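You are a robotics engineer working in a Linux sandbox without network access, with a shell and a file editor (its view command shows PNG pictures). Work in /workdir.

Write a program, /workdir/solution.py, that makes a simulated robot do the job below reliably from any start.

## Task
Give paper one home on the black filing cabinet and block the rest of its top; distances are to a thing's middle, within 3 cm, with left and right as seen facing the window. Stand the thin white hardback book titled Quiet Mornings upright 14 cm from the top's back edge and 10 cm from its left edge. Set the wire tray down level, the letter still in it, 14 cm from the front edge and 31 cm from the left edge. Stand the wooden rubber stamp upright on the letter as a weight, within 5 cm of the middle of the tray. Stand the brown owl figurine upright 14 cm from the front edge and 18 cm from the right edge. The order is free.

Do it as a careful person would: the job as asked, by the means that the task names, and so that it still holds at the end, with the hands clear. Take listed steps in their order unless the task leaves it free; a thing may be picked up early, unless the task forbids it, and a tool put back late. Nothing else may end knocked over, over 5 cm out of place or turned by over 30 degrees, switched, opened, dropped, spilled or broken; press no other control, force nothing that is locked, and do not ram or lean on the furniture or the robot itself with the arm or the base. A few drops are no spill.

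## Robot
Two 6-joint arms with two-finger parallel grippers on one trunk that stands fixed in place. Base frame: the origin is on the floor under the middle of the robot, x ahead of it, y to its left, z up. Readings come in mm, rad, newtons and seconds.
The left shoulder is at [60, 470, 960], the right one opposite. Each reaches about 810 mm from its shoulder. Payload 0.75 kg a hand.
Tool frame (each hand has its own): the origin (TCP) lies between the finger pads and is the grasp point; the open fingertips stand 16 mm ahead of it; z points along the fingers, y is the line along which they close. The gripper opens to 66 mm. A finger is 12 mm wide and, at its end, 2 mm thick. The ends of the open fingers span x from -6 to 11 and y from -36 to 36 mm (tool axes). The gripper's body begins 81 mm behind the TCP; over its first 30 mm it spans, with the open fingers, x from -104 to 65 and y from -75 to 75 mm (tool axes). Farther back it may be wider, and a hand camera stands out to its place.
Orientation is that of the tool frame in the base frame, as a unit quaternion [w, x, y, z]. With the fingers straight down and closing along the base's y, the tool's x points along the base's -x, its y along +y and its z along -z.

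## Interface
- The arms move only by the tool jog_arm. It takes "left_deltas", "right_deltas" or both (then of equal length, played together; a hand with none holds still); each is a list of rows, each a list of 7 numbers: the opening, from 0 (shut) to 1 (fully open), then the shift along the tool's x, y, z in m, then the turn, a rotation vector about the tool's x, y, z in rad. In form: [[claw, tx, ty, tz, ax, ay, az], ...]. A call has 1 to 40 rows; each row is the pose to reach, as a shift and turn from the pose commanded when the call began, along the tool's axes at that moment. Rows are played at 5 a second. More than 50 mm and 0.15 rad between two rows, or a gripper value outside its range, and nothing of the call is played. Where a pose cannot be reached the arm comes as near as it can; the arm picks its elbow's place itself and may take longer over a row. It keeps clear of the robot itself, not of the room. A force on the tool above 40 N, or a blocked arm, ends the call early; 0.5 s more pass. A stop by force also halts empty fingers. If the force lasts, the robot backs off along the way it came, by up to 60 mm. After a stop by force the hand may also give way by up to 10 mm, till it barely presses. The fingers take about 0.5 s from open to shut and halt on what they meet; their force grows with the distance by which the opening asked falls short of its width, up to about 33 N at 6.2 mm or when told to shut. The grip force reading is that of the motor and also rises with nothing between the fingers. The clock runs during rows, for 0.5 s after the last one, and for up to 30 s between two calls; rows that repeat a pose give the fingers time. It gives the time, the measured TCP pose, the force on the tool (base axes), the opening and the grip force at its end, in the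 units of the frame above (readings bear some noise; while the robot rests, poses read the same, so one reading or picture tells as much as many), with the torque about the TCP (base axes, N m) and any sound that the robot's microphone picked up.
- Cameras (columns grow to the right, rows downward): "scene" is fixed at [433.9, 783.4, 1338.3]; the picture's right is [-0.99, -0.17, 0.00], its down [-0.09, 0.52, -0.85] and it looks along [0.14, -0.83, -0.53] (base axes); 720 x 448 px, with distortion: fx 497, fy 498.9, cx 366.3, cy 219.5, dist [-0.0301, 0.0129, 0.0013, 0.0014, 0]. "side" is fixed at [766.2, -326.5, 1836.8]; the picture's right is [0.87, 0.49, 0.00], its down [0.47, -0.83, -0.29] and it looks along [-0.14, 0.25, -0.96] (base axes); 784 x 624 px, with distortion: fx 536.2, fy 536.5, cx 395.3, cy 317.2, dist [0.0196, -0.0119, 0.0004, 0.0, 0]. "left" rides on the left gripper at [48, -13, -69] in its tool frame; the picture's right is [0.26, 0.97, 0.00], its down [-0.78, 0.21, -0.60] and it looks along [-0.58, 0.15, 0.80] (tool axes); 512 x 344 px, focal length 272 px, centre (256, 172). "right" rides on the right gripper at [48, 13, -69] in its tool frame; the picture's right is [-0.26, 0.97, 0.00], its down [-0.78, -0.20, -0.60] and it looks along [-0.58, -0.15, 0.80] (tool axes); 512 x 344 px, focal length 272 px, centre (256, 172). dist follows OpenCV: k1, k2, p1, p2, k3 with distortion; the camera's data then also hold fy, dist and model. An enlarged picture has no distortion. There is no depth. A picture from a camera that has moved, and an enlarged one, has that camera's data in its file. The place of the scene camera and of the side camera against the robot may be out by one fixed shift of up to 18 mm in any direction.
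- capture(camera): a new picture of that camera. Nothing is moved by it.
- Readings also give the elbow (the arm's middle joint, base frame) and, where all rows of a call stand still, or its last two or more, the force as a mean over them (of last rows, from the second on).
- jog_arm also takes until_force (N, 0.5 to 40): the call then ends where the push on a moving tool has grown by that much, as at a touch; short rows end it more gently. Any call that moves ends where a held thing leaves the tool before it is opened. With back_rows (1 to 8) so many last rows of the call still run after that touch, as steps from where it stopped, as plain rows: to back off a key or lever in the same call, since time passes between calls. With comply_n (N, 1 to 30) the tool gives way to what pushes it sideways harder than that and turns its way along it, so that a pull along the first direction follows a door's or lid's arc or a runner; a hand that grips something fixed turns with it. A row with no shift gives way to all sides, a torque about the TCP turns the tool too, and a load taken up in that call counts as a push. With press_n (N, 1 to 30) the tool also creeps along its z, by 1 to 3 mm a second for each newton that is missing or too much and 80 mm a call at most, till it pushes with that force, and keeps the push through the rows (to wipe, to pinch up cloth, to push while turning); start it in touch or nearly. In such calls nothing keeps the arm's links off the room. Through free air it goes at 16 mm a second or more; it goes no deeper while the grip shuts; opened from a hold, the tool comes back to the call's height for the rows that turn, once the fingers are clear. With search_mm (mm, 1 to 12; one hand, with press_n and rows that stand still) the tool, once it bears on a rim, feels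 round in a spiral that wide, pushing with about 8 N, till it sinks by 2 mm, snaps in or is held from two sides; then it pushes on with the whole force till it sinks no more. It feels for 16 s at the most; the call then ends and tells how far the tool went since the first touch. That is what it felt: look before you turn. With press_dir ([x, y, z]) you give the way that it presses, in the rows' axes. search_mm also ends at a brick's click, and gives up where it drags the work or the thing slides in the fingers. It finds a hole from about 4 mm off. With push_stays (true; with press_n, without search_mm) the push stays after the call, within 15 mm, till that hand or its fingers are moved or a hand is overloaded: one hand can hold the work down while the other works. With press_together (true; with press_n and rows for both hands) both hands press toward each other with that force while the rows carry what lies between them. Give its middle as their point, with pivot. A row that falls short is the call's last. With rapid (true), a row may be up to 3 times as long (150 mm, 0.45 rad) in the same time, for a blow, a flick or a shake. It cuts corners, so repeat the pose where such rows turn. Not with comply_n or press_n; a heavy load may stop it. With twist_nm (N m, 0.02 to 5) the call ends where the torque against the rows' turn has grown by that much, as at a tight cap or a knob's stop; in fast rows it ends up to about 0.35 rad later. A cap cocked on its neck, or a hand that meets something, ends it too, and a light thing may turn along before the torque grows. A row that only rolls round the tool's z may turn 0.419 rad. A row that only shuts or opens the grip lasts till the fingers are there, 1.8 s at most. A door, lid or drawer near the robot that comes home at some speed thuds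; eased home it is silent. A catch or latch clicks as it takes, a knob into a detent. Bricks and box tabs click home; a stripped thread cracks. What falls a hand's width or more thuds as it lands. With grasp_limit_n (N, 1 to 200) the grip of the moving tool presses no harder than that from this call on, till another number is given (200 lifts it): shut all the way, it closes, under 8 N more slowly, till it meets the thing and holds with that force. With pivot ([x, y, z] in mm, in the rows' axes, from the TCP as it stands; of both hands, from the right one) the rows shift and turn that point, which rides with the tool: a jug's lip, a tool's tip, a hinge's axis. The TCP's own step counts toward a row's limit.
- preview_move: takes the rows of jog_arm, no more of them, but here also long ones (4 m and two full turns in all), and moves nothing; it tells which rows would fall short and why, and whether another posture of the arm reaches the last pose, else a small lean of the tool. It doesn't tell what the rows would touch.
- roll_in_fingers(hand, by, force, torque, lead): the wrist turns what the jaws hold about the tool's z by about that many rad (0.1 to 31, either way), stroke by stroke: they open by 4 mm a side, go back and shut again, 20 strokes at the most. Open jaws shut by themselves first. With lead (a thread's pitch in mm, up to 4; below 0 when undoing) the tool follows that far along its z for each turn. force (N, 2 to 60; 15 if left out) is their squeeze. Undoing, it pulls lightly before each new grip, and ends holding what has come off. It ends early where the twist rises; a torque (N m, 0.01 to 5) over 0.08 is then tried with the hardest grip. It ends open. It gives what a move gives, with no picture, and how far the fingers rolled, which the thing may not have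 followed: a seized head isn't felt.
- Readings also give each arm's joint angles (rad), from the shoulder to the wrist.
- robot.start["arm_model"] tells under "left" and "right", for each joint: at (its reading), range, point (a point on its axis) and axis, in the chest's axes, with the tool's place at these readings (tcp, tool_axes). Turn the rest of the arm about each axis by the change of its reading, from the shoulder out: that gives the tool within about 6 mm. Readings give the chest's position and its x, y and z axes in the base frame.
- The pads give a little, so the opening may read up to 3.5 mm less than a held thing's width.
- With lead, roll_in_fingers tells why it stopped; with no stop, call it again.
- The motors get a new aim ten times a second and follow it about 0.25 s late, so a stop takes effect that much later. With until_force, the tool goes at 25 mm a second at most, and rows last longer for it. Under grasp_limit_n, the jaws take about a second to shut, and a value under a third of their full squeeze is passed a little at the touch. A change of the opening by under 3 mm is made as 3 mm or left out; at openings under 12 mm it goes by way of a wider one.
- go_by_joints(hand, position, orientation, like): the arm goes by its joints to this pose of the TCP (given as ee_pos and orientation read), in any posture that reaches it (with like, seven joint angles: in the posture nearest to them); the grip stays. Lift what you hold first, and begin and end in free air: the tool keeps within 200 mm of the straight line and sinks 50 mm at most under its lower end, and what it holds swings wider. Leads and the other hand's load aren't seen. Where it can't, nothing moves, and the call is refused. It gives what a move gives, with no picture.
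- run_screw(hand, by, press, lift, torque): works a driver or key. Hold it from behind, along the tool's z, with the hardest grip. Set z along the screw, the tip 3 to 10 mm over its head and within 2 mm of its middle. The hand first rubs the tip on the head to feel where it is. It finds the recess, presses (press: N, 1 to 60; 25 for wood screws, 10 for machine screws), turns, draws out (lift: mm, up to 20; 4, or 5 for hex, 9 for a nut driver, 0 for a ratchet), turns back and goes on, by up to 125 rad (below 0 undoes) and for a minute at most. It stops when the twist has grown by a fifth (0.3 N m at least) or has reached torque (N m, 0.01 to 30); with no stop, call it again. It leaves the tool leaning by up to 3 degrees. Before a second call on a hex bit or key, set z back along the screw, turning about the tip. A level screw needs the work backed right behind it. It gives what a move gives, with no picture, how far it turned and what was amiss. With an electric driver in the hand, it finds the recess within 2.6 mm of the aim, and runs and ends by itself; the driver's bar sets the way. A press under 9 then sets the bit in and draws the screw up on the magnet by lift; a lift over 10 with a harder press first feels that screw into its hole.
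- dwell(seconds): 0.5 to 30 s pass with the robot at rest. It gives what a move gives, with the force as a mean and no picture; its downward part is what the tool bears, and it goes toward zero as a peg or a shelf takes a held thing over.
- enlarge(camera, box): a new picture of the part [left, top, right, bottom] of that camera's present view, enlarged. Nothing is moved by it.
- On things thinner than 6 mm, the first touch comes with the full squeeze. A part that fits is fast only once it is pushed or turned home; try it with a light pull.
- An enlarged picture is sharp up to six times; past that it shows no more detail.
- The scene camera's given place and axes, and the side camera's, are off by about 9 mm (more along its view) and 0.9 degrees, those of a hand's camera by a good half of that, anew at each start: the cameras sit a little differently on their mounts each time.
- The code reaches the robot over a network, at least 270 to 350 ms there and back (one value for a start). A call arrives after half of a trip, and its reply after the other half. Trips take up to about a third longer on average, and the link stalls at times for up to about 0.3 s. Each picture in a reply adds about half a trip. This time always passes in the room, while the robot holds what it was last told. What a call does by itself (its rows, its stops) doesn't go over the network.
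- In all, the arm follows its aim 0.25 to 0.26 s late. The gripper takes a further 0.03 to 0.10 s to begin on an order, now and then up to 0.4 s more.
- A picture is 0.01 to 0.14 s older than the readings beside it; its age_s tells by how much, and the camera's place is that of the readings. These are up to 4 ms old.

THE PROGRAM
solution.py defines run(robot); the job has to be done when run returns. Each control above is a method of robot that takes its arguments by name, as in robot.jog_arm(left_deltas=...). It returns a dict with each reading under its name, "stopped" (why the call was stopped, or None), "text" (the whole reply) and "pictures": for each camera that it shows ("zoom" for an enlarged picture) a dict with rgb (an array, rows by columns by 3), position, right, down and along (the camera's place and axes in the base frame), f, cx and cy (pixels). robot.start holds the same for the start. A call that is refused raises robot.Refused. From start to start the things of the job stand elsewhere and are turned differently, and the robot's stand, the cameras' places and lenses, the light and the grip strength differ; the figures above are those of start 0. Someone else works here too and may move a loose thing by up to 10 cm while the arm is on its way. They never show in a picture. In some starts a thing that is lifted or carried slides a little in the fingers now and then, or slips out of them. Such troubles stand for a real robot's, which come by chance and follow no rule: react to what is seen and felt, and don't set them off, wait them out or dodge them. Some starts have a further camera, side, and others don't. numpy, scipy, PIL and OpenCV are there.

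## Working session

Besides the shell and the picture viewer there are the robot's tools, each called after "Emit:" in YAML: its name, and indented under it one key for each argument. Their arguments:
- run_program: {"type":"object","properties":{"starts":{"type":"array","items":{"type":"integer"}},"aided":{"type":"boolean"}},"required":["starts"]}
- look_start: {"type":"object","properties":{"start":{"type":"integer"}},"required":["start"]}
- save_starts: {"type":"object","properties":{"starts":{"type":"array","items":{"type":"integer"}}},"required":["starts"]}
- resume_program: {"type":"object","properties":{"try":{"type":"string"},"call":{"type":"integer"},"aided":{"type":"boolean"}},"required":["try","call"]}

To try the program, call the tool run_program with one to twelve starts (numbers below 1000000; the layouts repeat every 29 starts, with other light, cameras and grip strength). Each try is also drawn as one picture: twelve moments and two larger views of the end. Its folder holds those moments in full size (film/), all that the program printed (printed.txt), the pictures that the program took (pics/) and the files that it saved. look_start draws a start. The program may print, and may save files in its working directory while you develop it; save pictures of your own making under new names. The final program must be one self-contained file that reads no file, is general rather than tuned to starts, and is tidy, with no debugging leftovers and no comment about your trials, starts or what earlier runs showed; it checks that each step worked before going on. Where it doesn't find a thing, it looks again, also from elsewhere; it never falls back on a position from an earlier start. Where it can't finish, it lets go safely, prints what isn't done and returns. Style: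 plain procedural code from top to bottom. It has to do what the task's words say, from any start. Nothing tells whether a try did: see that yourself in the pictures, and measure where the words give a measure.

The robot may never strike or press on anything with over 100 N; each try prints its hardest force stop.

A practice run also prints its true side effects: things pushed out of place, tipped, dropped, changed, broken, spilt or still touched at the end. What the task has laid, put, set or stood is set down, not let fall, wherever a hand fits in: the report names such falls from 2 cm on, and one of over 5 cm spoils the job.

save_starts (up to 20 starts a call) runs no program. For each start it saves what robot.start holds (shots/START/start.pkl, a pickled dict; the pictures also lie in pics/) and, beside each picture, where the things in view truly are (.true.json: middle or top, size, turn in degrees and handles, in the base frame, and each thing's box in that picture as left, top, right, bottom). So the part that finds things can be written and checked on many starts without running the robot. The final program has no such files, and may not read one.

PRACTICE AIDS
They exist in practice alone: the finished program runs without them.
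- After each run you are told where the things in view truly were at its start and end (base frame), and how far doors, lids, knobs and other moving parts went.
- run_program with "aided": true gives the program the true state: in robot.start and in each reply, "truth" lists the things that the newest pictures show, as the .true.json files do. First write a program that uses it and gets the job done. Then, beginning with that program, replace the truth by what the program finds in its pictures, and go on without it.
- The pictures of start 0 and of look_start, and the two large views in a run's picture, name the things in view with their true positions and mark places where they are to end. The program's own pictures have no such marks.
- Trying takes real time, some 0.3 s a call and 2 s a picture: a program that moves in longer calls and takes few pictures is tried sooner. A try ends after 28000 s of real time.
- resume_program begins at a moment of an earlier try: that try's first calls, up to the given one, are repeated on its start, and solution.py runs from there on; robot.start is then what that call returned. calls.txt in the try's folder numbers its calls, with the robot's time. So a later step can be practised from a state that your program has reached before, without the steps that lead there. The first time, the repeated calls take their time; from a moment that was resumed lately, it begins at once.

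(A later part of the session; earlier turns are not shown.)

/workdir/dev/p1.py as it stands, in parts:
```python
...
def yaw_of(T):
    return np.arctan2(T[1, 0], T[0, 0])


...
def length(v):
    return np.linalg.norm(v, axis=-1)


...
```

```bash
cd /workdir/dev; cat p5.py
```

```text
# ---------------------------------------------------------------- finding the things

# Joint angles from which a hand looks over the cabinet; the same angles give the other arm the mirrored pose.
CALIBRATION_VIEWS = [(0.6, 0.1, 1.2, 0, 1.7, 0.2), (0.62, 0.42, 0.7, 0, 2.1, 0), (0.55, 0.2, 0.8, 0, 1.7, -1.4),
                     (0.7, 0, 1.5, -0.9, 0.8, -2.2)]
OVERVIEWS = [(0.45, 0, 1.3, -0.3, 0.9, -2.7), (0.3, 0.3, 1.0, 0.3, 1.1, -2.9), (0.65, 0.2, 0.8, 0, 1.3, -2.9),
             (0.4, -0.1, 1.1, 0, 1.1, -2.9)]
FURTHER_VIEWS = [(0.15, 0.1, 1.0, 0, 1.35, -2.9), (0.8, 0.3, 0.8, -0.3, 1.3, -2.5), (0.4, 0.35, 0.6, 0, 1.6, -2.9)]
WATCHING = np.array([0.3, 0.15, 1.0, 0.3, 1.1, -2.65])  # the idle hand looks at the other one's work
ORDER = ("book", "tray", "stamp", "owl")
SUPPORT_NEEDED = {"cabinet": 0.5, "letter": 0.75, "tray": 0.6, "book": 0.6, "owl": 0.65, "stamp": 0.65}


def photograph(w, hands=HANDS):
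    return [locate(w, develop(w, hand, w.robot.capture(camera=hand)["pictures"][hand])) for hand in hands]


def tour(w, views):
    pics = []
    for q in views:
        travel(w, {hand: np.array(q, float) for hand in HANDS})
        pics += photograph(w)
    return pics


def shown(w, name, pics, strictness=1.0):
    """Whether the pictures show the thing where it is taken to be."""
    share, in_view = support(w, name, pics)
    return share > strictness * SUPPORT_NEEDED[name] and in_view > 80


def calibrate(w, pics, overviews):
    """Work out the arms' errors and all the things' places from these pictures; tell whether that came out well."""
    w.things = {}
    for arm in w.arms.values():
        arm.errors[:] = 0
    silhouettes = [finger_silhouette(w, [pic for pic in pics if pic.hand == hand]) for hand in HANDS]
    for pic in pics:
        pic.shake[:], pic.edges = 0, {}
        locate(w, pic)
    find_cabinet(w, pics)
    fit(w, pics, ["cabinet"], (14, 12, 10, 8), silhouettes)
    w.things = {}
    search(w, "letter", overviews, AHEAD @ pose(TRAY_FLOOR * UP), (250, 400), 11)
    search(w, "book", overviews, AHEAD, (250, 400), 11)
    w.things["tray"] = pose(-TRAY_FLOOR * UP) @ w.things["letter"]
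    fit(w, pics, list(w.things), (14, 12, 10, 8, 6, 5, 4, 3), silhouettes)
    search(w, "cabinet", pics, AHEAD, (100, 200), 5)
    fit(w, pics, list(w.things), (4, 3), silhouettes)
    for name in ("owl", "stamp"):
        search(w, name, overviews, w.things["cabinet"], (250, 400), 5)
    fit(w, pics, list(w.things), (5, 4, 3, 3, 2, 2), silhouettes)
    return all(shown(w, name, pics) for name in w.things)


def survey(w):
    """Look the cabinet over from several sides, and from further ones if anything stays unclear."""
    travel(w, {hand: arm.q + [0, -0.1, -0.25, 0, 0.25, 0] for hand, arm in w.arms.items()})
    pics, overviews = tour(w, CALIBRATION_VIEWS), tour(w, OVERVIEWS)
    if not calibrate(w, pics + overviews, overviews):
        overviews += tour(w, FURTHER_VIEWS)
        calibrate(w, pics + overviews, overviews)
    w.lost = {name for name in w.things if not shown(w, name, pics + overviews)}
    if "cabinet" in w.lost:
        raise Trouble("the cabinet's top was not found")


def follow(w, name, pics):
    """Fit a thing where it was last; if it is not there, search round about. Tell whether it was found."""
    names, before = ["letter", "tray"] if name == "tray" else [name], dict(w.things)
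    fit(w, pics, names, (8, 6, 4, 3, 2))
    if not shown(w, name, pics):
        for pic in pics:
            pic.shake[:] = 0
            locate(w, pic)
        search(w, names[0], pics, pose(before[names[0]][:3, 3]), (200, 200), 7)
        if name == "tray":
            search(w, "tray", pics, pose((*w.things["letter"][:2, 3], TOP_HEIGHT)), (0, 0), 7)
        fit(w, pics, names, (8, 6, 4, 3, 2))
    found = shown(w, name, pics)
    if not found:
        w.things = before
    return found


def look_around(w):
    """Bring the places of all things up to date."""
    pics, w.lost = [], set(ORDER)
    for views in (OVERVIEWS[1:], FURTHER_VIEWS):
        if w.lost:
            pics += tour(w, views)
            w.lost = {name for name in ORDER if not follow(w, name, pics)}
    if not shown(w, "letter", pics):
        w.lost.add("letter")


# ---------------------------------------------------------------- moving the things

BACK_OFF = {"book": 120, "tray": 70, "stamp": 80, "owl": 85}  # from here the hand looks and goes straight in
GRIP_WIDTH = {"book": (14, 27), "tray": (-1, 14), "stamp": (20, 34), "owl": (38, 62)}
PLAY = {"book": 6.0, "tray": 4.0, "stamp": 3.0, "owl": 3.5}  # how far off its grip a hand may be
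PAD = pose((-3, 0, -4))  # the tool, from the point between the fingers at which things are taken
WEIGHT = {"book": 7.0, "tray": 3.0, "stamp": 0.5, "owl": 2.0}  # roughly, in N
LIFT = 16.0


def grip_options(w, name, hand, start):
    """The ways to hold a thing with this hand, as (cost, tool pose in the thing's frame)."""
    heading = bearing(w.arms[hand], start[:3, 3]) - yaw_of(start)
    if name == "book":
        near_end = pose(turn=(np.cos(heading) < 0) * np.pi * UP)
        return [(65 - depth + 20 * abs(pitch - 0.2), near_end @ aim((depth - BOOK_DEPTH / 2, 0, 170), 0, pitch))
                for depth in (65, 60, 55, 45, 35, 25) for pitch in np.arange(0, 0.6, 0.05)]
    if name == "tray":
        side = 1 if hand == "left" else -1
        return [(40 * lean + 20 * slant,
                 pose((4, side * TRAY_Y, RIM_HEIGHT), (-side * lean, 0, 0)) @ aim((0, 0, 0), 0, np.pi / 2 - slant) @ PAD)
                for lean in np.arange(0, 1.1, 0.1) for slant in np.arange(0, 0.9, 0.1)]
    if name == "stamp":
        return [(20 * abs(pitch - 1.15) + 15 * abs(swerve), aim(KNOB_HEIGHT * UP, heading + swerve, pitch) @ PAD)
                for pitch in np.arange(0.25, 1.5, 0.1) for swerve in steps_to(0.9, 0.3)]
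    return [(20 * abs(pitch - 0.6) + 15 * abs(abs(swerve) - 0.3) + 8 * (roll == 0), aim(OWL_NECK * UP, heading + swerve, pitch, roll) @ PAD)
            for pitch in np.arange(0.2, 1.1, 0.05) for swerve in steps_to(0.91, 0.15) for roll in (np.pi, 0)]


def best_grip(w, name, hand, places):
    """The cheapest grip that takes the thing through all these places with room to spare, and its cost."""
    arm, best = w.arms[hand], (np.inf, None)
    stations = [(places[0], BACK_OFF[name]), *[(place, 0) for place in places], (places[-1], BACK_OFF[name])]
    for cost, grip in sorted(grip_options(w, name, hand, places[0]), key=lambda option: option[0]):
        q = None
        for place, back in stations:
            tool = place @ grip @ pose((0, 0, -back))
            before, q = q, solve(arm, tool, q) if cost < best[0] else None
            gap = -1 if q is None or before is not None and np.abs(q - before).max() > 1.6 else room(w, hand, q, w.things | {name: place}, name)
            cost += np.inf if gap < 0 else max(0, 12 - gap) + max(0, stretch(arm, tool) - 565) / 2 + 40 * max(0, 0.35 - q[4])
        if cost < best[0]:
            best = (cost, grip)
    return best


def plan(w, name, goal):
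    """The pose in which the thing is to end at this point, and for each hand that takes it a grip at its start and end."""
    start = w.things[name]
    if name == "tray":
        end = pose(goal, yaw_of(w.things["cabinet"]) * UP)
        grips = {hand: [best_grip(w, name, hand, [place])[1] for place in (start, end)] for hand in HANDS}
    else:
        choices = []
        for hand, arm in w.arms.items():
            turn = bearing(arm, goal) - bearing(arm, start[:3, 3])
            square = wrap(2 * (yaw_of(w.things["cabinet"]) - yaw_of(start))) / 2
            for turn in square + steps_to(0.5, 0.05) if name == "book" else turn + steps_to(0.4, 0.4):
                end = pose(goal, (yaw_of(start) + turn) * UP)
                cost, grip = best_grip(w, name, hand, [start, way(name, start, end)[len(way(name, start, end)) // 2], end])
                if name == "book" and grip is not None:  # it is heavy, so it is best carried at an even stretch
                    cost += abs(stretch(arm, end @ grip) - stretch(arm, start @ grip))
                choices.append((cost + 5 * abs(turn), end, {hand: [grip, grip]}))
        _, end, grips = min(choices, key=lambda choice: choice[0])
    if any(grip is None for pair in grips.values() for grip in pair):
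        raise Trouble("no hand can reach it")
    return end, grips


def look_closely(w, name, hands):
    """Fit a thing that these hands are at. Gives, for each hand, where that hand's own readings would put it;
    None if it is not where it was taken to be."""
    before = dict(w.things)
    pics = photograph(w, [hand for hand in HANDS if name != "book" or hand not in hands])  # the book fills its hand's view
    for pic in pics:
        pic.doubt = 2.5 if pic.hand in hands else 1.0
    fit(w, pics, ["letter", "tray"] if name == "tray" else [name], (16, 12, 8, 6, 4, 3, 2))
    place = w.things[name]
    if not shown(w, name, pics, 0.75) or length((place - before[name])[:3, 3]) > 18:
        w.things = before
        return None
    seen = {pic.hand: true_tool(w.arms[pic.hand]) @ inv(pic.tool) @ place for pic in pics}
    return {hand: pose((seen.get(hand, place) - place)[:3, 3]) @ place for hand in hands}


def close_in(w, name, grips):
    """Bring the open fingers round the thing, looking on the way that it still stands where it did."""
    for distances in ((BACK_OFF[name], 0), (0,)):
        seen = look_closely(w, name, grips)
        if not seen:
            raise Trouble("it was not where it had been seen")
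        for back in distances:
            settle(w, {hand: seen[hand] @ pair[0] @ pose((0, 0, -back)) for hand, pair in grips.items()}, PLAY[name])
    bear(w, grips, 0.0)


def way(name, start, end):
    """The poses through which a thing is carried: low over the top, and clear of the stone at its back."""
    up = pose((LIFT + (RIM_HEIGHT + 8) * (max(start[2, 3], end[2, 3]) > TOP_HEIGHT + 1)) * UP)
    corners = [up @ start, up @ end]
    if name == "tray" and start[0, 3] > end[0, 3] + 30:
        corners.insert(1, pose((end[0, 3] - start[0, 3], 0, 0)) @ up @ start)
    places = corners[:1]
    for A, B in zip(corners, corners[1:]):
        count = int(length((B - A)[:3, 3]) / (26 if name == "book" else 120)) + 1
        places += [blend(A, B, (k + 1) / count) for k in range(count)]
    return places


def spare_elbow(arm, T):
    """The pose T less any small change of a long stretch, for which the elbow's friction would read as a push."""
    outward = apply(T, WRIST) - arm.points[1]
    change = length(outward) - stretch(arm, true_tool(arm))
    return pose(-change * outward / length(outward)) @ T if abs(change) < 6 and length(outward) > 500 else T


def carry_to(w, name, goals, gaps):
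    """Carry a thing one step, and feel that it stays put in the fingers."""
    for _ in range(5):
        glide(w, {hand: spare_elbow(w.arms[hand], T) for hand, T in goals.items()})
        misses = np.array([(true_tool(w.arms[hand]) - T)[:3, 3] for hand, T in goals.items()])
        snap(w, "way")
        if name == "book" and misses[0, 2] > 11:  # rid of the weight, the arm has sprung up
            stand_straight(w, name, goals)
            raise Trouble("it slid down in the fingers")
        if name != "tray" and any(abs(w.arms[hand].gap - gap) > 6 for hand, gap in gaps.items()):
            raise Trouble("it slipped from the fingers")
        if length(misses).max() < 10 and misses[:, 2].min() > -6:
            return


def stand_straight(w, name, hands):
    """Lift a thing that has slid down onto the top, so that it hangs straight again, and set it down there."""
    resting = heights(w, hands)
    for hand in hands:
        w.arms[hand].weight = 0.0
    bear(w, hands, WEIGHT[name])
    for _ in range(4):
        if (heights(w, hands) - resting).min() < 8:
            glide(w, {hand: pose(10 * UP) @ true_tool(w.arms[hand]) for hand in hands})
    snap(w, "relift")
    touch_down(w, hands, (heights(w, hands) - resting).mean())


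def hover_on_letter(w, hand, tool, end):
    """Bring the stamp upright to just over the letter; pressed on at a slant, it would drive the paper from under it."""
    arm = w.arms[hand]
    glide(w, {hand: pose(30 * UP) @ tool})
    w.things["stamp"] = true_tool(arm) @ inv(tool) @ end
    seen = look_closely(w, "stamp", [hand])
    snap(w, "near")
    if seen:
        tool = end @ inv(seen[hand]) @ true_tool(arm)
    for height in (16, 10, 6) if seen else (20, 12):
        if (true_tool(arm) - tool)[2, 3] > height + 1:
            glide(w, {hand: pose(height * UP) @ tool})


def carry(w, name, grips, end):
    """Take the thing between the fingers to the end pose and set it down; if that fails, set it down where it is."""
    start = w.things[name]
    set_fingers(w, grips, 0.0)
    snap(w, "shut")
    gaps = {hand: w.arms[hand].gap for hand in grips}
    if not all(GRIP_WIDTH[name][0] < gap < GRIP_WIDTH[name][1] for gap in gaps.values()):
        raise Trouble("the fingers did not shut on it")
    slips = {hand: inv(start @ pair[0]) @ true_tool(w.arms[hand]) for hand, pair in grips.items()}
    standing = heights(w, grips)

    def tools(place):
        part = length((place - start)[:2, 3]) / (length((place - start)[:2, 3]) + length((place - end)[:2, 3]))
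        return {hand: place @ blend(*pair, part) @ slips[hand] for hand, pair in grips.items()}

    bear(w, grips, WEIGHT[name])
    for place in way(name, start, end):
        try:
            carry_to(w, name, tools(place), gaps)
        except Trouble as trouble:
            if "force" in str(trouble) or "reach" in str(trouble):
                touch_down(w, grips, (heights(w, grips) - standing).mean())
            raise
        for each in ["letter", "tray"] if name == "tray" else [name]:
            w.things[each] = pose((TOP_HEIGHT - place[2, 3]) * UP) @ place @ inv(w.things[name]) @ w.things[each]
    if end[2, 3] > TOP_HEIGHT + 1:
        hover_on_letter(w, *tools(end).popitem(), end)
    else:
        touch_down(w, grips, np.mean([(true_tool(w.arms[hand]) - T)[2, 3] for hand, T in tools(end).items()]))
    snap(w, "down")
    w.things[name] = end


def move_thing(w, name, goal):
    """Take a thing, stand it with its foot's middle at the goal, and draw the hands back."""
    if name in w.lost:
        raise Trouble("it was not found")
    end, grips = plan(w, name, goal)
    back = pose((0, 0, -BACK_OFF[name]))
    travel(w, {hand: solve(arm, w.things[name] @ grips[hand][0] @ back) if hand in grips else WATCHING for hand, arm in w.arms.items()})
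    outside = {hand: true_tool(w.arms[hand]) for hand in grips}
    try:
        close_in(w, name, grips)
        carry(w, name, grips, end)
    finally:
        if any(length((true_tool(w.arms[hand]) - T)[:3, 3]) > 10 for hand, T in outside.items()):
            bear(w, grips, 0.0)
            set_fingers(w, grips, FULL_OPENING, 8)
            snap(w, "open")
            glide(w, {hand: true_tool(w.arms[hand]) @ back for hand in grips})


def goal_of(w, name):
    """Where the task wants a thing's foot."""
    if name == "stamp":
        return np.array([*w.things["tray"][:2, 3], TOP_HEIGHT + TRAY_FLOOR])
    front, back, left, right = -TOP_DEPTH / 2, TOP_DEPTH / 2, TOP_WIDTH / 2, -TOP_WIDTH / 2
    x, y = {"book": (back - 140, left - 100), "tray": (front + 140, left - 310), "owl": (front + 140, right + 180)}[name]
    return apply(w.things["cabinet"], (x, y, 0))


def in_place(w, name):
    return name not in w.lost and length(w.things[name][:2, 3] - goal_of(w, name)[:2]) < (30 if name == "stamp" else 18)


def next_move(w):
    """The next thing to move and its goal; the stamp waits near the front left corner till book and tray are done."""
    name = next((name for name in ORDER if not in_place(w, name)), None)
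    x, y, _ = apply(inv(w.things["cabinet"]), w.things["stamp"][:3, 3])
    if name in ("book", "tray") and not in_place(w, "stamp") and (x > -90 or y < 318):
        return "stamp", apply(w.things["cabinet"], (-165, 342, 0))
    return name and (name, goal_of(w, name))


def run(robot):
    w = SimpleNamespace(robot=robot, arms={hand: read_arm(robot.start, hand) for hand in HANDS}, things={}, lost=set())
    note(w, robot.start)
    survey(w)
    troubles = 0
    for _ in range(12):
        step = next_move(w)
        if not step or troubles > 3:
            break
        try:
            move_thing(w, *step)
        except Trouble as trouble:
            print(f"The {step[0]}: {trouble}")
            troubles += 1
        look_around(w)
    print("not done:", [name for name in ORDER if not in_place(w, name)], w.lost)
```

```bash
cd /workdir/dev; cat dbg.py resume.py build.sh lg.sh; cat load.py; cat t9.py; cat t26.py; cat t29.py; cat show.py
```

```text
import pickle, traceback, time as _time
np.set_printoptions(precision=1, suppress=True, linewidth=200)
LOG = open('log.txt', 'w', buffering=1); PICS = []; JOGS = []; TRUTH = {}; NOW = {'t': 0, 'n': 0}; SNAP = True
KEYS = {'book': 'hardback book', 'tray': 'wire letter tray', 'stamp': 'rubber stamp', 'owl': 'owl figurine', 'letter': 'letter'}
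def log(*a): print(f"[{NOW['n']} {NOW['t']:.0f}s]", *a, file=LOG)
class Spy:
    def __init__(s, r): s.r = r; s.start = r.start; s.Refused = r.Refused; s.see(r.start)
    def see(s, o):
        NOW['t'] = o.get('t', NOW['t'])
        for t in o.get('truth') or []: TRUTH[t['name'] + ('_t' if 'top' in t else '')] = dict(t, n=NOW['n'])
    def __getattr__(s, k):
        def f(**a):
            o = getattr(s.r, k)(**a); NOW['n'] += 1; s.see(o)
            if k == 'jog_arm': JOGS.append(dict(n=NOW['n'], t=NOW['t'], a=a, st=o['stopped'], **{h: {k: o[h + '_' + k] for k in ('joint angles', 'ee_pos', 'orientation', 'wrist_force', 'torque', 'opening')} for h in HANDS}))
            if o.get('stopped'): log('STOPPED', o['stopped'])
            if 'sound' in o['text'].lower() or 'thud' in o['text'].lower(): log('SOUND', [l for l in o['text'].split('\n') if 'sound' in l.lower() or 'thud' in l.lower()])
            return o
        return f
def tstr(n):
    t = TRUTH.get(KEYS[n])
    if not t: return '-'
    return f"@{t['n']} {np.int32(t['centre'])} yaw {t.get('yaw')} z {np.int32(t.get('foot_top_z', [0]))} tilt {t.get('tilt')}" 
def snap(w, tag):
    if SNAP and tag not in ('rest', 'shut', 'off', 'near'): photograph(w, ['right'] if CUR[0] == 'book' else CUR[1][:1])
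    log(tag, CUR[0], *[f"{h[0]} {true_tool(a)[:3, 3]} gap {a.gap} F {np.int32(a.force)}" for h, a in w.arms.items() if h in CUR[1]], tstr(CUR[0]))
CUR = [None, ()]
def _wrap(name, before=None, after=None):
    f = globals()[name]
    def g(*a, **k):
        if before: before(*a, **k)
        r = f(*a, **k)
        if after: after(r, *a, **k)
        return r
    globals()[name] = g
def _pics(r, w, *a):
    for p in r: p.n = NOW['n']; PICS.append(dict(n=NOW['n'], hand=p.hand, rgb=p.rgb, q=p.q, qs={h: a.q for h, a in w.arms.items()}, gap=w.arms[p.hand].gap, mount=p.mount, f=p.f, truth=dict(TRUTH), things=dict(w.things), errors=w.arms[p.hand].errors.copy()))
_wrap('photograph', after=_pics)
def _est(w, n): return f"{w.things[n][:3, 3]} {np.degrees(yaw_of(w.things[n])):.1f}"
_wrap('calibrate', after=lambda r, w, pics, o: [log('cal', r, n, _est(w, n), '%.2f %.0f' % support(w, n, pics), tstr(n) if n in KEYS else TRUTH.get('filing cabinet top_t', {}).get('top')) for n in w.things])
_wrap('follow', after=lambda r, w, n, pics: log('follow', r, n, 200, _est(w, n), '%.2f %.0f' % support(w, n, pics), tstr(n)))
def _plan(r, w, n, g):
    CUR[:] = n, tuple(r[1]); log('plan', n, r[0][:3, 3], {h: (w.things[n] @ p[0])[:3, 2].round(2).tolist() for h, p in r[1].items()})
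_wrap('shown', after=lambda r, w, n, pics, s=1: s < 1 and log('close', r, n, _est(w, n), 'tilt %.1f' % np.degrees(np.arccos(min(1, w.things[n][2, 2]))), '%.2f %.0f' % support(w, n, pics), *[p.shake[3:] for p in pics], tstr(n)))
_wrap('plan', after=_plan)
_wrap('glide', after=lambda r, w, g, *a: log('  glide', *[(true_tool(w.arms[h]) - T)[:3, 3] for h, T in g.items()]))
_run = run
def run(robot):
    global print
    import builtins; _p = builtins.print; print = lambda *a, **k: (_p(*a, **k) if k else (_p(str(a[0])[:60], *a[1:]), log('PRINT', *a)))
    try: _run(Spy(robot))
    except Exception: log(traceback.format_exc()); print(traceback.format_exc()[-300:])
    finally: pickle.dump(dict(start={k: v for k, v in robot.start.items()}, pics=PICS, jogs=JOGS), open('pics.pkl', 'wb'))

def restore(robot, run, n):
    D = pickle.load(open(f'/workdir/runs/{run}/pics.pkl', 'rb')); P = [p for p in D['pics'] if p['n'] <= n]
    w = SimpleNamespace(robot=robot, arms={h: read_arm(D['start'], h) for h in HANDS}, things=P[-1]['things'], lost=set())
    for p in P: w.arms[p['hand']].errors = p['errors']
    note(w, robot.dwell(seconds=0.5))
    for a in w.arms.values(): a.opening = 0 if a.gap < 60 else FULL_OPENING
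    return w
def lstr():
    t = TRUTH['letter']; c = np.array(t['own_corners']); return f"letter@{t['n']} {np.array(t['centre'])} z {c[:, 2]}"
cd /workdir/dev; cat p1.py p2.py p3.py p4.py p5.py $@ > ../solution.py
grep -v "follow True.* 200 \|cal True\| rest \| off " /workdir/runs/$1/log.txt | sed 's/(the readings.*//; s/the force on the tool passed its limit at//; s/STOPPED stopped in//; s/  */ /g; s/\[ /[/g'
import pickle,glob,sys,time; sys.path.append('..')
from mont import mont
for f in ('p1.py','p2.py','p3.py','p4.py','p5.py'):
    try: exec(compile(open('/workdir/dev/'+f).read(),f,'exec'))
    except FileNotFoundError: pass
np.set_printoptions(precision=2,suppress=True,linewidth=170)
def truthd(L): return {t['name']+('_t' if 'top' in t else ''):t for t in L}
def truthposes(L):
    T=truthd(L); o={}
    for n,k,dy in (('book','hardback book',90),('tray','wire letter tray',90),('stamp','rubber stamp',0),('owl','owl figurine',0)):
        if k in T: o[n]=pose([*T[k]['centre'][:2],T[k]['foot_top_z'][0] if T[k]['foot_top_z'][0]>781 else 780],[0,0,np.radians(T[k]['yaw']+dy)])
    if 'filing cabinet top_t' in T: o['cabinet']=pose(T['filing cabinet top_t']['top'])
    if 'letter' in T:
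        c=np.array(T['letter']['own_corners']); d=c[1]-c[0]+c[2]-c[3]; o['letter']=pose(c.mean(0)+[0,0,.3],[0,0,np.arctan2(d[1],d[0])])
    return o
def loadrun(r,skip=(5,)):
    D=pickle.load(open(r+'/log.pkl','rb')); w=SimpleNamespace(arms={h:read_arm(D['start'],h) for h in HANDS},things={}); pics=[]
    TR=list(D['start']['truth'])
    for e in D['log']:
        if e['tag'] in skip: continue
        for o in w.arms.values(): o.q=e['q']
        a=w.arms[e['cam']]; a.q=e['q']; a.gap=e['gap']; p=locate(w,develop(w,e['cam'],e['pic'])); p.tag=e['tag']; pics.append(p); TR+=e['truth']
    return w,pics,truthposes(TR)
def overlay(pic,items,s=1,mask=False):
    im=cv2.resize(pic.rgb[...,::-1].copy(),None,fx=s,fy=s,interpolation=cv2.INTER_CUBIC)
    if mask: im[cv2.resize(pic.clear,None,fx=s,fy=s)==0]//=2; im[cv2.resize(pic.clear,None,fx=s,fy=s)==0]+=np.uint8([40,0,40])
    for sh,T in items:
        P,N,S=outline(sh,T,pic)
        for u,n in zip(pixels(pic,P),N):
            if np.abs(u).max()<3000:
                a=(u+.5)*s-.5; cv2.circle(im,tuple(np.int32(a*16).tolist()),11,(0,255,0),-1,cv2.LINE_AA,4)
                if mask: cv2.line(im,tuple(np.int32(a).tolist()),tuple(np.int32(a+n*4).tolist()),(0,0,255))
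    return im
def loadjob(run,n=10**6):
    D=pickle.load(open(f'/workdir/runs/{run}/pics.pkl','rb')); P=[p for p in D['pics'] if p['n']<=n]
    w=SimpleNamespace(arms={h:read_arm(D['start'],h) for h in HANDS},things=dict(P[-1]['things']),lost=set())
    for p in P: w.arms[p['hand']].errors=np.r_[p['errors'],np.zeros(20-len(p['errors']))]
    return w,D
def repic(w,p):
    for h,o in w.arms.items(): o.q=p.get('qs',{}).get(h,p['q'])
    a=w.arms[p['hand']]; a.q=p['q']; a.gap=p['gap']; cam=forward(a,a.q)[0]@p['mount']
    r=locate(w,develop(w,p['hand'],dict(rgb=p['rgb'],f=p['f'],cx=256,cy=172,position=cam[:3,3],right=cam[:3,0],down=cam[:3,1],along=cam[:3,2]))); r.n=p['n']; r.truth=p['truth']; return r
from load import *
L=pickle.load(open('layouts.pkl','rb'))
def desc(T):
    a=T[:3,2]; return f"p{np.degrees(np.arcsin(-a[2])):.0f}"+("u" if T[2,0]>0 else "d")
def st_(w,h,T): return length(apply(T,(0,0,-200))-w.arms[h].points[1])
for s,l in L.items():
    t=time.time(); w=SimpleNamespace(arms={h:read_arm(l['st'],h) for h in HANDS},things=dict(l['T']),lost=set()); c=w.things['cabinet'][:3,3]; o=f"{s} "
    if len(sys.argv)>1:
        for a in w.arms.values(): a.errors=np.random.randn(20)*ERROR_SPREAD*.8
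    for n in("book","tray","stamp","owl"):
        try:
            end,g=plan(w,n,goal_of(w,n)); st=w.things[n]
            o+=f"| {n[:2]} "+(f"{np.degrees(wrap(2*yaw_of(end))/2):.0f} d{80-abs(g['left'][0][0,3]):.0f} " if n=='book' else '')
            for h,p in g.items():
                o+=f"{h[0]} {desc(st@p[0])} {st_(w,h,st@p[0]):.0f} {st_(w,h,end@p[1]):.0f} "
            w.things[n]=end
        except Trouble as e: o+=f'| {n} FAIL '
    print(o,round(time.time()-t))
from load import *
def marksim(w,p,n,reach=3,T=None):
    im=np.uint8(255*(p.rgb[...,::-1]/255.)**.7).copy(); T=w.things[n] if T is None else T
    P,N,S=outline(SHAPES[n],T,p,blockers_of(w,n))
    for u in pixels(p,P): 
        if abs(u).max()<3000: cv2.circle(im,tuple(np.int32(u*16).tolist()),14,(0,255,0),-1,cv2.LINE_AA,4)
    for u in measure(p,SHAPES[n],T,reach,blockers_of(w,n)).spots: cv2.circle(im,tuple(np.int32(u*16).tolist()),14,(0,0,255),-1,cv2.LINE_AA,4)
    cv2.putText(im,f"{p.n} {p.hand}",(5,20),0,.7,(0,255,255),2)
    return im
if __name__=='__main__':
  ims=[]; name=sys.argv[1]
  for a in sys.argv[2:]:
    run,n=a.split(':'); w,D=loadjob(run,int(n)); p=repic(w,[p for p in D['pics'] if p['n']==int(n)][-1])
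    p.doubt=2.5; fit(w,[p],[name],(16,12,8,6,4,3,2)); print(a,support(w,name,[p]),w.things[name][:3,3],p.shake*[1e3,1e3,1e3,1,1,1]); ims.append(marksim(w,p,name))
  while len(ims)%3: ims.append(ims[0]*0)
  cv2.imwrite('../view/a.png',np.vstack([np.hstack(ims[i:i+3]) for i in range(0,len(ims),3)]))
from load import *
def ik(a,T,q):
    q=q.copy()
    for _ in range(30):
        t,P,A=forward(a,q); e=np.r_[(T-t)[:3,3]/300,turn_of(T@inv(t))]; J=np.hstack([np.cross(A,t[:3,3]-P)/300,A]).T
        q+=np.linalg.solve(J.T@J+1e-7*np.eye(6),J.T@e)
    return q
def series(run,h):
    w,D=loadjob(run); a=w.arms[h]; q=np.array(D['start'][h+'_joint angles'])[JOINTS]; aimT=forward(a,q)[0]; R=[]
    for j in D['jogs']:
        r=j[h]; q=np.array(r['joint angles'])[JOINTS]; T,P,A=forward(a,q); rows=j['a'].get(h+'_deltas')
        if rows: x=np.array(rows[-1]); aimT=aimT@pose(x[1:4]*1000,x[4:])
        if j['st'] and rows: aimT=T
        R.append(dict(n=j['n'],q=q,e=ik(a,aimT,q)-q,F=np.array(r['wrist_force']),M=np.array(r['torque']),J=np.hstack([np.cross(A,T[:3,3]-P)/1000,A]).T,st=j['st'],moved=bool(rows),T=T,gap=r['opening'],g=gravity_load(a,q),s=stretch(a,T)))
    return R
if __name__=='__main__':
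  for r in series(sys.argv[1],sys.argv[4] if len(sys.argv)>4 else 'left'):
    if int(sys.argv[2])<=r['n']<=int(sys.argv[3]) and r['moved']: print(r['n'],'S' if r['st'] else ' ','e',np.int32(r['e']*1000),'JtW',(r['J'].T@np.r_[r['F'],r['M']]).round(1),'F',np.int32(r['F']),'M',r['M'].round(1),f"{r['s']:.0f}")
import pickle,sys,cv2,numpy as np
D=pickle.load(open(sys.argv[1]+'/pics.pkl','rb')); lo,hi=int(sys.argv[2]),int(sys.argv[3]); hand=sys.argv[4] if len(sys.argv)>4 else None
P=[p for p in D['pics'] if lo<=p['n']<=hi and (hand in(None,'both') or p['hand']==hand)]
ims=[]
for p in P:
    im=p['rgb'][...,::-1].copy(); cv2.putText(im,f"{p['n']} {p['hand']}",(5,20),0,.7,(0,255,0),2); ims.append(im)
    t=p['truth'].get('letter')
    if t and len(sys.argv)>5: print(p['n'],t['n'],t['centre'],t.get('own_corners'))
c=3 if len(ims)>4 else 2
while len(ims)%c: ims.append(ims[0]*0)
im=np.vstack([np.hstack(ims[i:i+c]) for i in range(0,len(ims),c)])
s=min(1,1300/im.shape[1],1100/im.shape[0]); cv2.imwrite('/workdir/view/a.png',cv2.resize(im,None,fx=s,fy=s,interpolation=cv2.INTER_AREA))
```

View /workdir/start0/pics/000_scene.png

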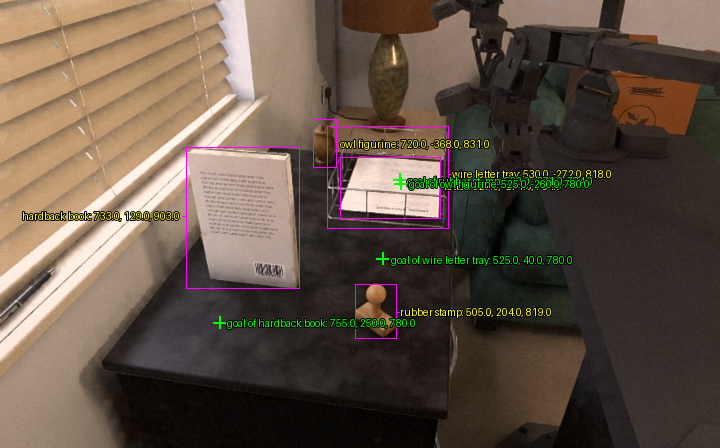

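```bash
cd /workdir/dev; cat > t40.py <<'E'
from load import *
L=pickle.load(open('layouts.pkl','rb'))
for s,l in L.items():
    T=l['T']; c=T['cabinet'][:3,3]
    print(s,np.int32(c[:2]),*[f"{n[:2]} {np.int32(T[n][:2,3]-c[:2])} {np.degrees(yaw_of(T[n])):.0f}" for n in ('book','tray','letter','stamp','owl') if n in T], 'r_owl %.0f'%length(T['owl'][:2,3]-[60,-470]), 'r_book %.0f'%length(T['book'][:2,3]-[60,470]))
E
python3 t40.py; sh lg.sh 017_start12 | cut -c1-190 | grep -v "  glide\| glide" | head -90
```

```text
0 [640 -45] bo [ 93 174] 0 tr [-110 -227] 1 le [-113 -226] 1 st [-135  249] -36 ow [  80 -323] -86 r_owl 668 r_book 754
1 [590   5] bo [ 93 174] 0 tr [-128 -243] 1 le [-131 -242] 1 st [-55 295] 37 ow [ 147 -198] 87 r_owl 731 r_book 688
2 [590 -45] bo [ 93 174] 0 tr [-109  -71] 1 le [-112  -70] 1 st [-231  338] -111 ow [ 193 -301] -18 r_owl 734 r_book 710
3 [590   5] bo [ 93 174] 0 tr [-161 -257] 1 le [-164 -256] 1 st [-21 333] 130 ow [ 193 -227] 69 r_owl 764 r_book 688
4 [590   5] bo [ 93 174] 0 tr [-139 -265] 1 le [-142 -264] 1 st [-15 287] -143 ow [ 179 -291] -43 r_owl 732 r_book 688
5 [590   5] bo [ 93 174] 0 tr [-142 -194] 1 le [-145 -193] 1 st [-184  354] 139 ow [ 162 -303] 177 r_owl 713 r_book 688
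6 [590   5] bo [ 93 174] 0 tr [-114 -156] 1 le [-117 -155] 1 st [-212  347] -71 ow [ 161 -344] 27 r_owl 703 r_book 688
7 [590 -45] bo [ 93 174] 0 tr [-142  -79] 1 le [-145  -78] 1 st [-97 329] 152 ow [  59 -230] -136 r_owl 620 r_book 710
8 [590   5] bo [ 93 174] 0 tr [-126 -191] 1 le [-129 -190] 1 st [  5 344] 98 ow [ 136 -312] 20 r_owl 686 r_book 688
9 [590 -45] bo [ 93 174] 0 tr [-152 -258] 1 st [-163  374] 9 ow [ 186 -245] 136 r_owl 738 r_book 710
10 [640 -45] bo [ 93 174] 0 tr [-143 -122] 1 le [-146 -121] 1 st [-198  322] -6 ow [ 142 -223] 15 r_owl 750 r_book 754
11 [590   5] bo [ 93 174] 0 tr [-113 -262] 1 le [-116 -261] 1 st [-55 297] -106 ow [ 100 -331] 15 r_owl 646 r_book 688
12 [590 -95] bo [ 93 174] 0 tr [-145 -150] 1 st [-76 257] 92 ow [ 201 -225] -15 r_owl 746 r_book 736
13 [640   5] bo [ 93 174] 0 tr [-112 -266] 1 le [-115 -265] 1 st [-202  303] -126 ow [ 139 -226] -8 r_owl 761 r_book 733
14 [640 -45] bo [ 93 174] 0 tr [-112  -76] 1 le [-115  -75] 1 st [-203  355] 0 ow [  78 -296] 43 r_owl 671 r_book 754
15 [590 -45] bo [ 93 174] 0 tr [-133  -84] 1 st [-144  272] 58 ow [ 200 -339] 113 r_owl 735 r_book 710
16 [590 -45] bo [ 93 174] 0 tr [-142 -256] 1 le [-145 -255] 1 st [-225  324] 95 ow [ 211 -239] 143 r_owl 764 r_book 710
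17 [640   5] bo [ 93 174] 0 tr [-120 -172] 1 le [-123 -171] 1 st [-153  343] -106 ow [  74 -283] -140 r_owl 682 r_book 733
18 [590   5] bo [ 93 174] 0 tr [-165 -240] 1 st [  5 355] -100 ow [ 102 -335] -166 r_owl 647 r_book 688
19 [590 -45] bo [ 93 174] 0 tr [-105 -177] 1 st [-207  374] -160 ow [ 174 -346] 135 r_owl 708 r_book 710
20 [590   5] bo [ 93 174] 0 tr [-143  -64] 1 le [-146  -63] 1 st [-171  234] 165 ow [  73 -196] 168 r_owl 664 r_book 688
21 [590   5] bo [ 93 174] 0 tr [-115 -108] 1 le [-118 -107] 1 st [-205  309] -140 ow [  88 -317] -93 r_owl 638 r_book 688
22 [590   5] bo [ 93 174] 0 tr [-150 -197] 1 le [-153 -196] 1 st [-158  382] -178 ow [ 173 -305] -38 r_owl 723 r_book 688
23 [590   5] bo [ 93 174] 0 tr [-139 -270] 1 st [-217  361] 25 ow [  57 -240] -100 r_owl 632 r_book 688
24 [590 -45] bo [ 93 174] 0 tr [-149 -269] 1 le [-152 -268] 1 st [-43 310] -133 ow [ 151 -235] 97 r_owl 707 r_book 710
25 [640 -45] bo [ 93 174] 0 tr [-146  -91] 1 le [-149  -90] 1 st [-49 264] 95 ow [  95 -320] 0 r_owl 683 r_book 754
26 [590 -95] bo [ 93 174] 0 tr [-105 -170] 1 le [-108 -169] 1 st [-219  332] 35 ow [ 217 -267] -164 r_owl 755 r_book 736
27 [590   5] bo [ 93 174] 0 tr [-133 -196] 1 st [-137  304] 39 ow [ 158 -201] -157 r_owl 741 r_book 688
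28 [590 -45] bo [ 93 174] 0 tr [-108 -154] 1 le [-111 -153] 1 st [-126  338] 27 ow [ 180 -272] 58 r_owl 726 r_book 710
[25 43s] plan stamp [435.1 247.9 780. ] {'left': [0.34, -0.23, -0.91]}
[28 52s] close True stamp [522.7 162.5 780. ] -86.6 tilt 0.0 0.97 341 [2. -1. 0.8] [0.3 1.1 0.4] @28 [514 162 819] yaw 92.0 z [780 858] tilt 0
[32 61s] close True stamp [522.2 161.3 780. ] -86.6 tilt 0.0 0.94 514 [0.7 -1.4 2.7] [0.3 0.7 0.3] @32 [514 162 819] yaw 92.0 z [780 858] tilt 0
[34 68s] shut stamp l [524.8 159. 849.2] gap 26.0 F [0 0 0] @34 [513 161 820] yaw 91.0 z [780 860] tilt 3
[37 72s] way stamp l [524. 160. 863.8] gap 26.0 F [0 -1 -9] @37 [512 163 835] yaw 91.0 z [795 875] tilt 3
[39 77s] way stamp l [482.2 203. 866.5] gap 26.0 F [16 -10 -5] @39 [470 205 837] yaw 92.0 z [797 877] tilt 3
[41 82s] way stamp l [438.4 244.9 867.1] gap 26.0 F [13 -9 -4] @41 [426 247 837] yaw 93.0 z [797 877] tilt 3
[47 94s] down stamp l [443. 245.4 848.6] gap 25.7 F [0 2 17] @47 [430 246 819] yaw 92.0 z [780 858] tilt 1
[50 101s] open stamp l [440.4 244.6 844.9] gap 65.6 F [-5 2 3] @50 [430 246 819] yaw 92.0 z [780 858] tilt 0
[60 126s] plan book [714.7 198.5 780. ] {'left': [0.98, -0.01, -0.2]}
[63 158s] close True book [690.6 77.8 780. ] -2.2 tilt 0.0 0.92 334 [-0.3 0.6 0.2] @63 [683 79 903] yaw -90.0 z [780 1026] tilt 0
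[66 167s] close True book [691.1 78.6 780. ] -1.7 tilt 0.0 0.88 287 [-0.1 0.6 -0.2] @66 [683 79 903] yaw -90.0 z [780 1026] tilt 0
[68 173s] shut book l [656.9 79.3 946.7] gap 21.9 F [-3 3 0] @68 [683 78 903] yaw -90.0 z [780 1026] tilt 0
[71 177s] way book l [657.1 78.3 950. ] gap 21.8 F [15 -13 -21] @71 [682 77 907] yaw -91.0 z [781 1032] tilt 2
[72 180s] row 6 (left hand): 40 N 
[74 184s] row 6 (left hand): 40 N 
[76 188s] row 5 (left hand): 40 N 
[78 192s] row 5 (left hand): 40 N 
[80 196s] row 4 (left hand): 40 N 
[82 200s] row 5 (left hand): 40 N 
[85 204s] way book l [658. 78.5 954.9] gap 21.8 F [15 -13 -18] @85 [683 77 911] yaw -92.0 z [786 1036] tilt 1
[87 207s] way book l [659. 78.1 959.6] gap 21.8 F [11 -9 -21] @87 [684 76 917] yaw -92.0 z [792 1041] tilt 1
[88 210s] row 4 (left hand): 40 N 
[91 215s] way book l [663. 95.6 961.6] gap 21.8 F [10 -10 -13] @91 [689 97 918] yaw -88.0 z [794 1043] tilt 1
[93 219s] way book l [672.4 119.1 967.2] gap 21.8 F [15 -12 -16] @93 [698 122 924] yaw -83.0 z [800 1048] tilt 1
[95 223s] way book l [673.9 141.1 962.4] gap 21.8 F [0 0 0] @95 [699 148 917] yaw -79.0 z [792 1042] tilt 1
[97 226s] way book l [678.1 164.8 955. ] gap 21.8 F [-12 8 0] @97 [702 174 910] yaw -75.0 z [785 1036] tilt 2
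[99 230s] way book l [681. 164.9 963.3] gap 21.8 F [16 -12 -16] @99 [705 172 920] yaw -74.0 z [796 1045] tilt 1
[100 232s] row 3 (left hand): 40 N 
[103 237s] way book l [685.7 184.1 969.4] gap 21.8 F [-16 13 -2] @103 [710 194 925] yaw -71.0 z [801 1049] tilt 1
[109 250s] down book l [685.3 185.9 946.4] gap 21.8 F [-3 1 5] @109 [710 196 903] yaw -71.0 z [780 1026] tilt 0
[112 256s] open book l [685.2 185.5 943.6] gap 65.6 F [-1 0 2] @112 [710 196 903] yaw -71.0 z [780 1026] tilt 0
[123 287s] plan tray [482.9 -9.5 780. ] {'left': [0.48, -0.34, -0.81], 'right': [0.0, 0.0, -1.0]}
[127 303s] close True tray [449.6 -246.2 780. ] 0.7 tilt 0.0 0.90 1007 [3.1 -1.5 6.2] [0.2 -0.5 3.1] @127 [445 -245 818] yaw -89.0 z [779 858] tilt 0
[132 314s] close True tray [448.4 -247.6 780. ] 0.6 tilt 0.0 0.81 1018 [2.5 -2.7 4.6] [-0.3 -2.5 3.1] @132 [445 -245 818] yaw -89.0 z [779 858] tilt 0
[134 320s] shut tray l [451.5 -67.6 865.8] gap 3.2 F [-3 3 0] r [456.5 -418.3 860.8] gap 3.2 F [-2 0 0] @134 [445 -244 819] yaw -89.0 z [779 858] tilt 0
[137 325s] way tray l [451.4 -67.1 879.3] gap 3.2 F [14 -21 -6] r [457.4 -417.4 877.3] gap 3.2 F [2 0 -10] @137 [446 -244 835] yaw -89.0 z [795 875] tilt 0
[139 331s] way tray l [464.5 11.5 880.7] gap 3.2 F [16 -20 -5] r [467.6 -337.5 876. ] gap 3.2 F [-14 -5 -1] @139 [453 -164 833] yaw -89.0 z [783 884] tilt 5
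[141 337s] way tray l [483.1 85. 884.3] gap 3.2 F [5 -4 -8] r [477.8 -263.1 876. ] gap 3.2 F [-13 -9 -2] @141 [465 -89 836] yaw -90.0 z [779 892] tilt 7
[143 343s] way tray l [492.7 167.6 880.6] gap 3.2 F [2 -1 3] r [487.8 -179.9 875.6] gap 3.2 F [-16 -12 -1] @143 [474 -6 833] yaw -90.0 z [779 886] tilt 7
[148 353s] down tray l [493.2 167.9 866.6] gap 3.2 F [5 -2 17] r [487.9 -178.7 861.1] gap 3.2 F [-5 -3 14] @148 [478 -5 818] yaw -90.0 z [779 858] tilt 0
[151 361s] open tray l [493.2 167.5 861.7] gap 66.0 F [1 0 2] r [488.5 -178.8 861.6] gap 66.0 F [-1 -1 0] @151 [478 -5 818] yaw -90.0 z [779 858] tilt 0
[162 388s] plan stamp [486.1 -4.8 784.5] {'left': [0.35, -0.21, -0.91]}
[165 399s] close True stamp [439.1 245.4 780. ] -86.4 tilt 0.0 0.95 335 [1.6 -1. 2.3] [-0.6 -0.1 -0.1] @165 [430 246 819] yaw 92.0 z [780 858] tilt 0
[168 405s] close True stamp [438.6 244.8 780. ] -87.2 tilt 0.0 0.92 546 [0.2 -1.6 3.9] [-0.7 -0.1 -0.1] @168 [430 246 819] yaw 92.0 z [780 858] tilt 0
[171 414s] shut stamp l [440.7 246.6 852.3] gap 27.9 F [6 -4 0] @171 [430 247 819] yaw 92.0 z [780 858] tilt 0
[174 420s] way stamp l [440. 247. 948.7] gap 28.1 F [0 -1 -10] @174 [430 247 915] yaw 92.0 z [875 955] tilt 1
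[176 426s] way stamp l [456.7 163.6 954.1] gap 28.1 F [-14 10 -4] @176 [447 164 919] yaw 86.0 z [879 959] tilt 2
[178 431s] way stamp l [472.5 80.2 951.5] gap 28.1 F [-15 15 -4] @178 [463 80 918] yaw 79.0 z [878 958] tilt 1
[180 437s] way stamp l [489.3 -5.2 955.2] gap 26.2 F [-21 23 -6] @180 [477 -6 928] yaw 69.0 z [885 970] tilt 7
[183 441s] close True stamp [481.6 -12.6 818. ] -110.9 tilt 6.2 0.75 398 [-1.8 -2.8 3.4] [-0.6 -0.2 0.3] @183 [475 -5 857] yaw 69.0 z [814 900] tilt 7
[183 441s] near stamp l [486.9 -4.9 885.6] gap 26.2 F [3 -5 5] @183 [475 -5 857] yaw 69.0 z [814 900] tilt 7
[187 451s] down stamp l [486.3 -6. 853.3] gap 26.2 F [-1 2 4] @187 [475 -4 825] yaw 74.0 z [786 865] tilt 1
[190 457s] open stamp l [486.3 -7. 854.3] gap 66.0 F [12 -15 0] @190 [475 -6 823] yaw 75.0 z [784 862] tilt 0
[200 482s] plan owl [480.4 -309.5 780. ] {'right': [0.87, -0.09, -0.48]}
[203 495s] close True owl [799.2 -324.7 780. ] -0.3 tilt 0.0 0.82 534 [-2.2 -2.3 1. ] [0.2 0.7 2.8] @203 [791 -320 831] yaw -15.0 z [780 882] tilt 0
[207 503s] close True owl [798.2 -325. 780. ] -0.3 tilt 0.0 0.85 582 [-2.2 -2.5 1.2] [0.1 0.8 3.4] @207 [791 -320 831] yaw -15.0 z [780 882] tilt 0
[209 510s] shut owl r [792.9 -322.5 859. ] gap 46.8 F [19 7 -4] @209 [790 -319 831] yaw -14.0 z [780 882] tilt 0
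[212 514s] way owl r [791.6 -322.9 860.8] gap 44.5 F [5 2 -15] @212 [789 -319 832] yaw -14.0 z [780 884] tilt 1
[214 517s] way owl r [791.8 -323.6 864.6] gap 44.5 F [30 10 -22] @214 [789 -320 834] yaw -15.0 z [782 886] tilt 1
[215 519s] row 3 (right hand): 40 N 
[218 524s] way owl r [795. -321.7 871.2] gap 44.4 F [28 10 -14] @218 [793 -319 842] yaw -14.0 z [790 893] tilt 1
[219 526s] row 4 (right hand): 40 N 
[222 533s] way owl r [686.6 -319. 868. ] gap 44.4 F [18 5 -13] @222 [683 -316 838] yaw -11.0 z [787 890] tilt 1
[224 536s] way owl r [687. -315.7 879. ] gap 44.4 F [9 3 -12] @224 [684 -312 850] yaw -11.0 z [798 901] tilt 1
[226 542s] way owl r [579.5 -313.4 875.6] gap 44.4 F [13 6 -11] @226 [576 -312 847] yaw -8.0 z [795 898] tilt 1
[228 548s] way owl r [475.7 -309.7 875.3] gap 44.4 F [10 5 -11] @228 [473 -309 848] yaw -4.0 z [796 900] tilt 1
[233 557s] down owl r [476.5 -308.9 860.6] gap 43.5 F [-5 -4 12] @233 [473 -308 832] yaw -6.0 z [780 885] tilt 3
[236 564s] open owl r [477.9 -309.5 860.5] gap 65.6 F [-1 0 0] @236 [476 -309 831] yaw -5.0 z [780 882] tilt 0
[246 587s] PRINT not done: [] {'letter'}
```

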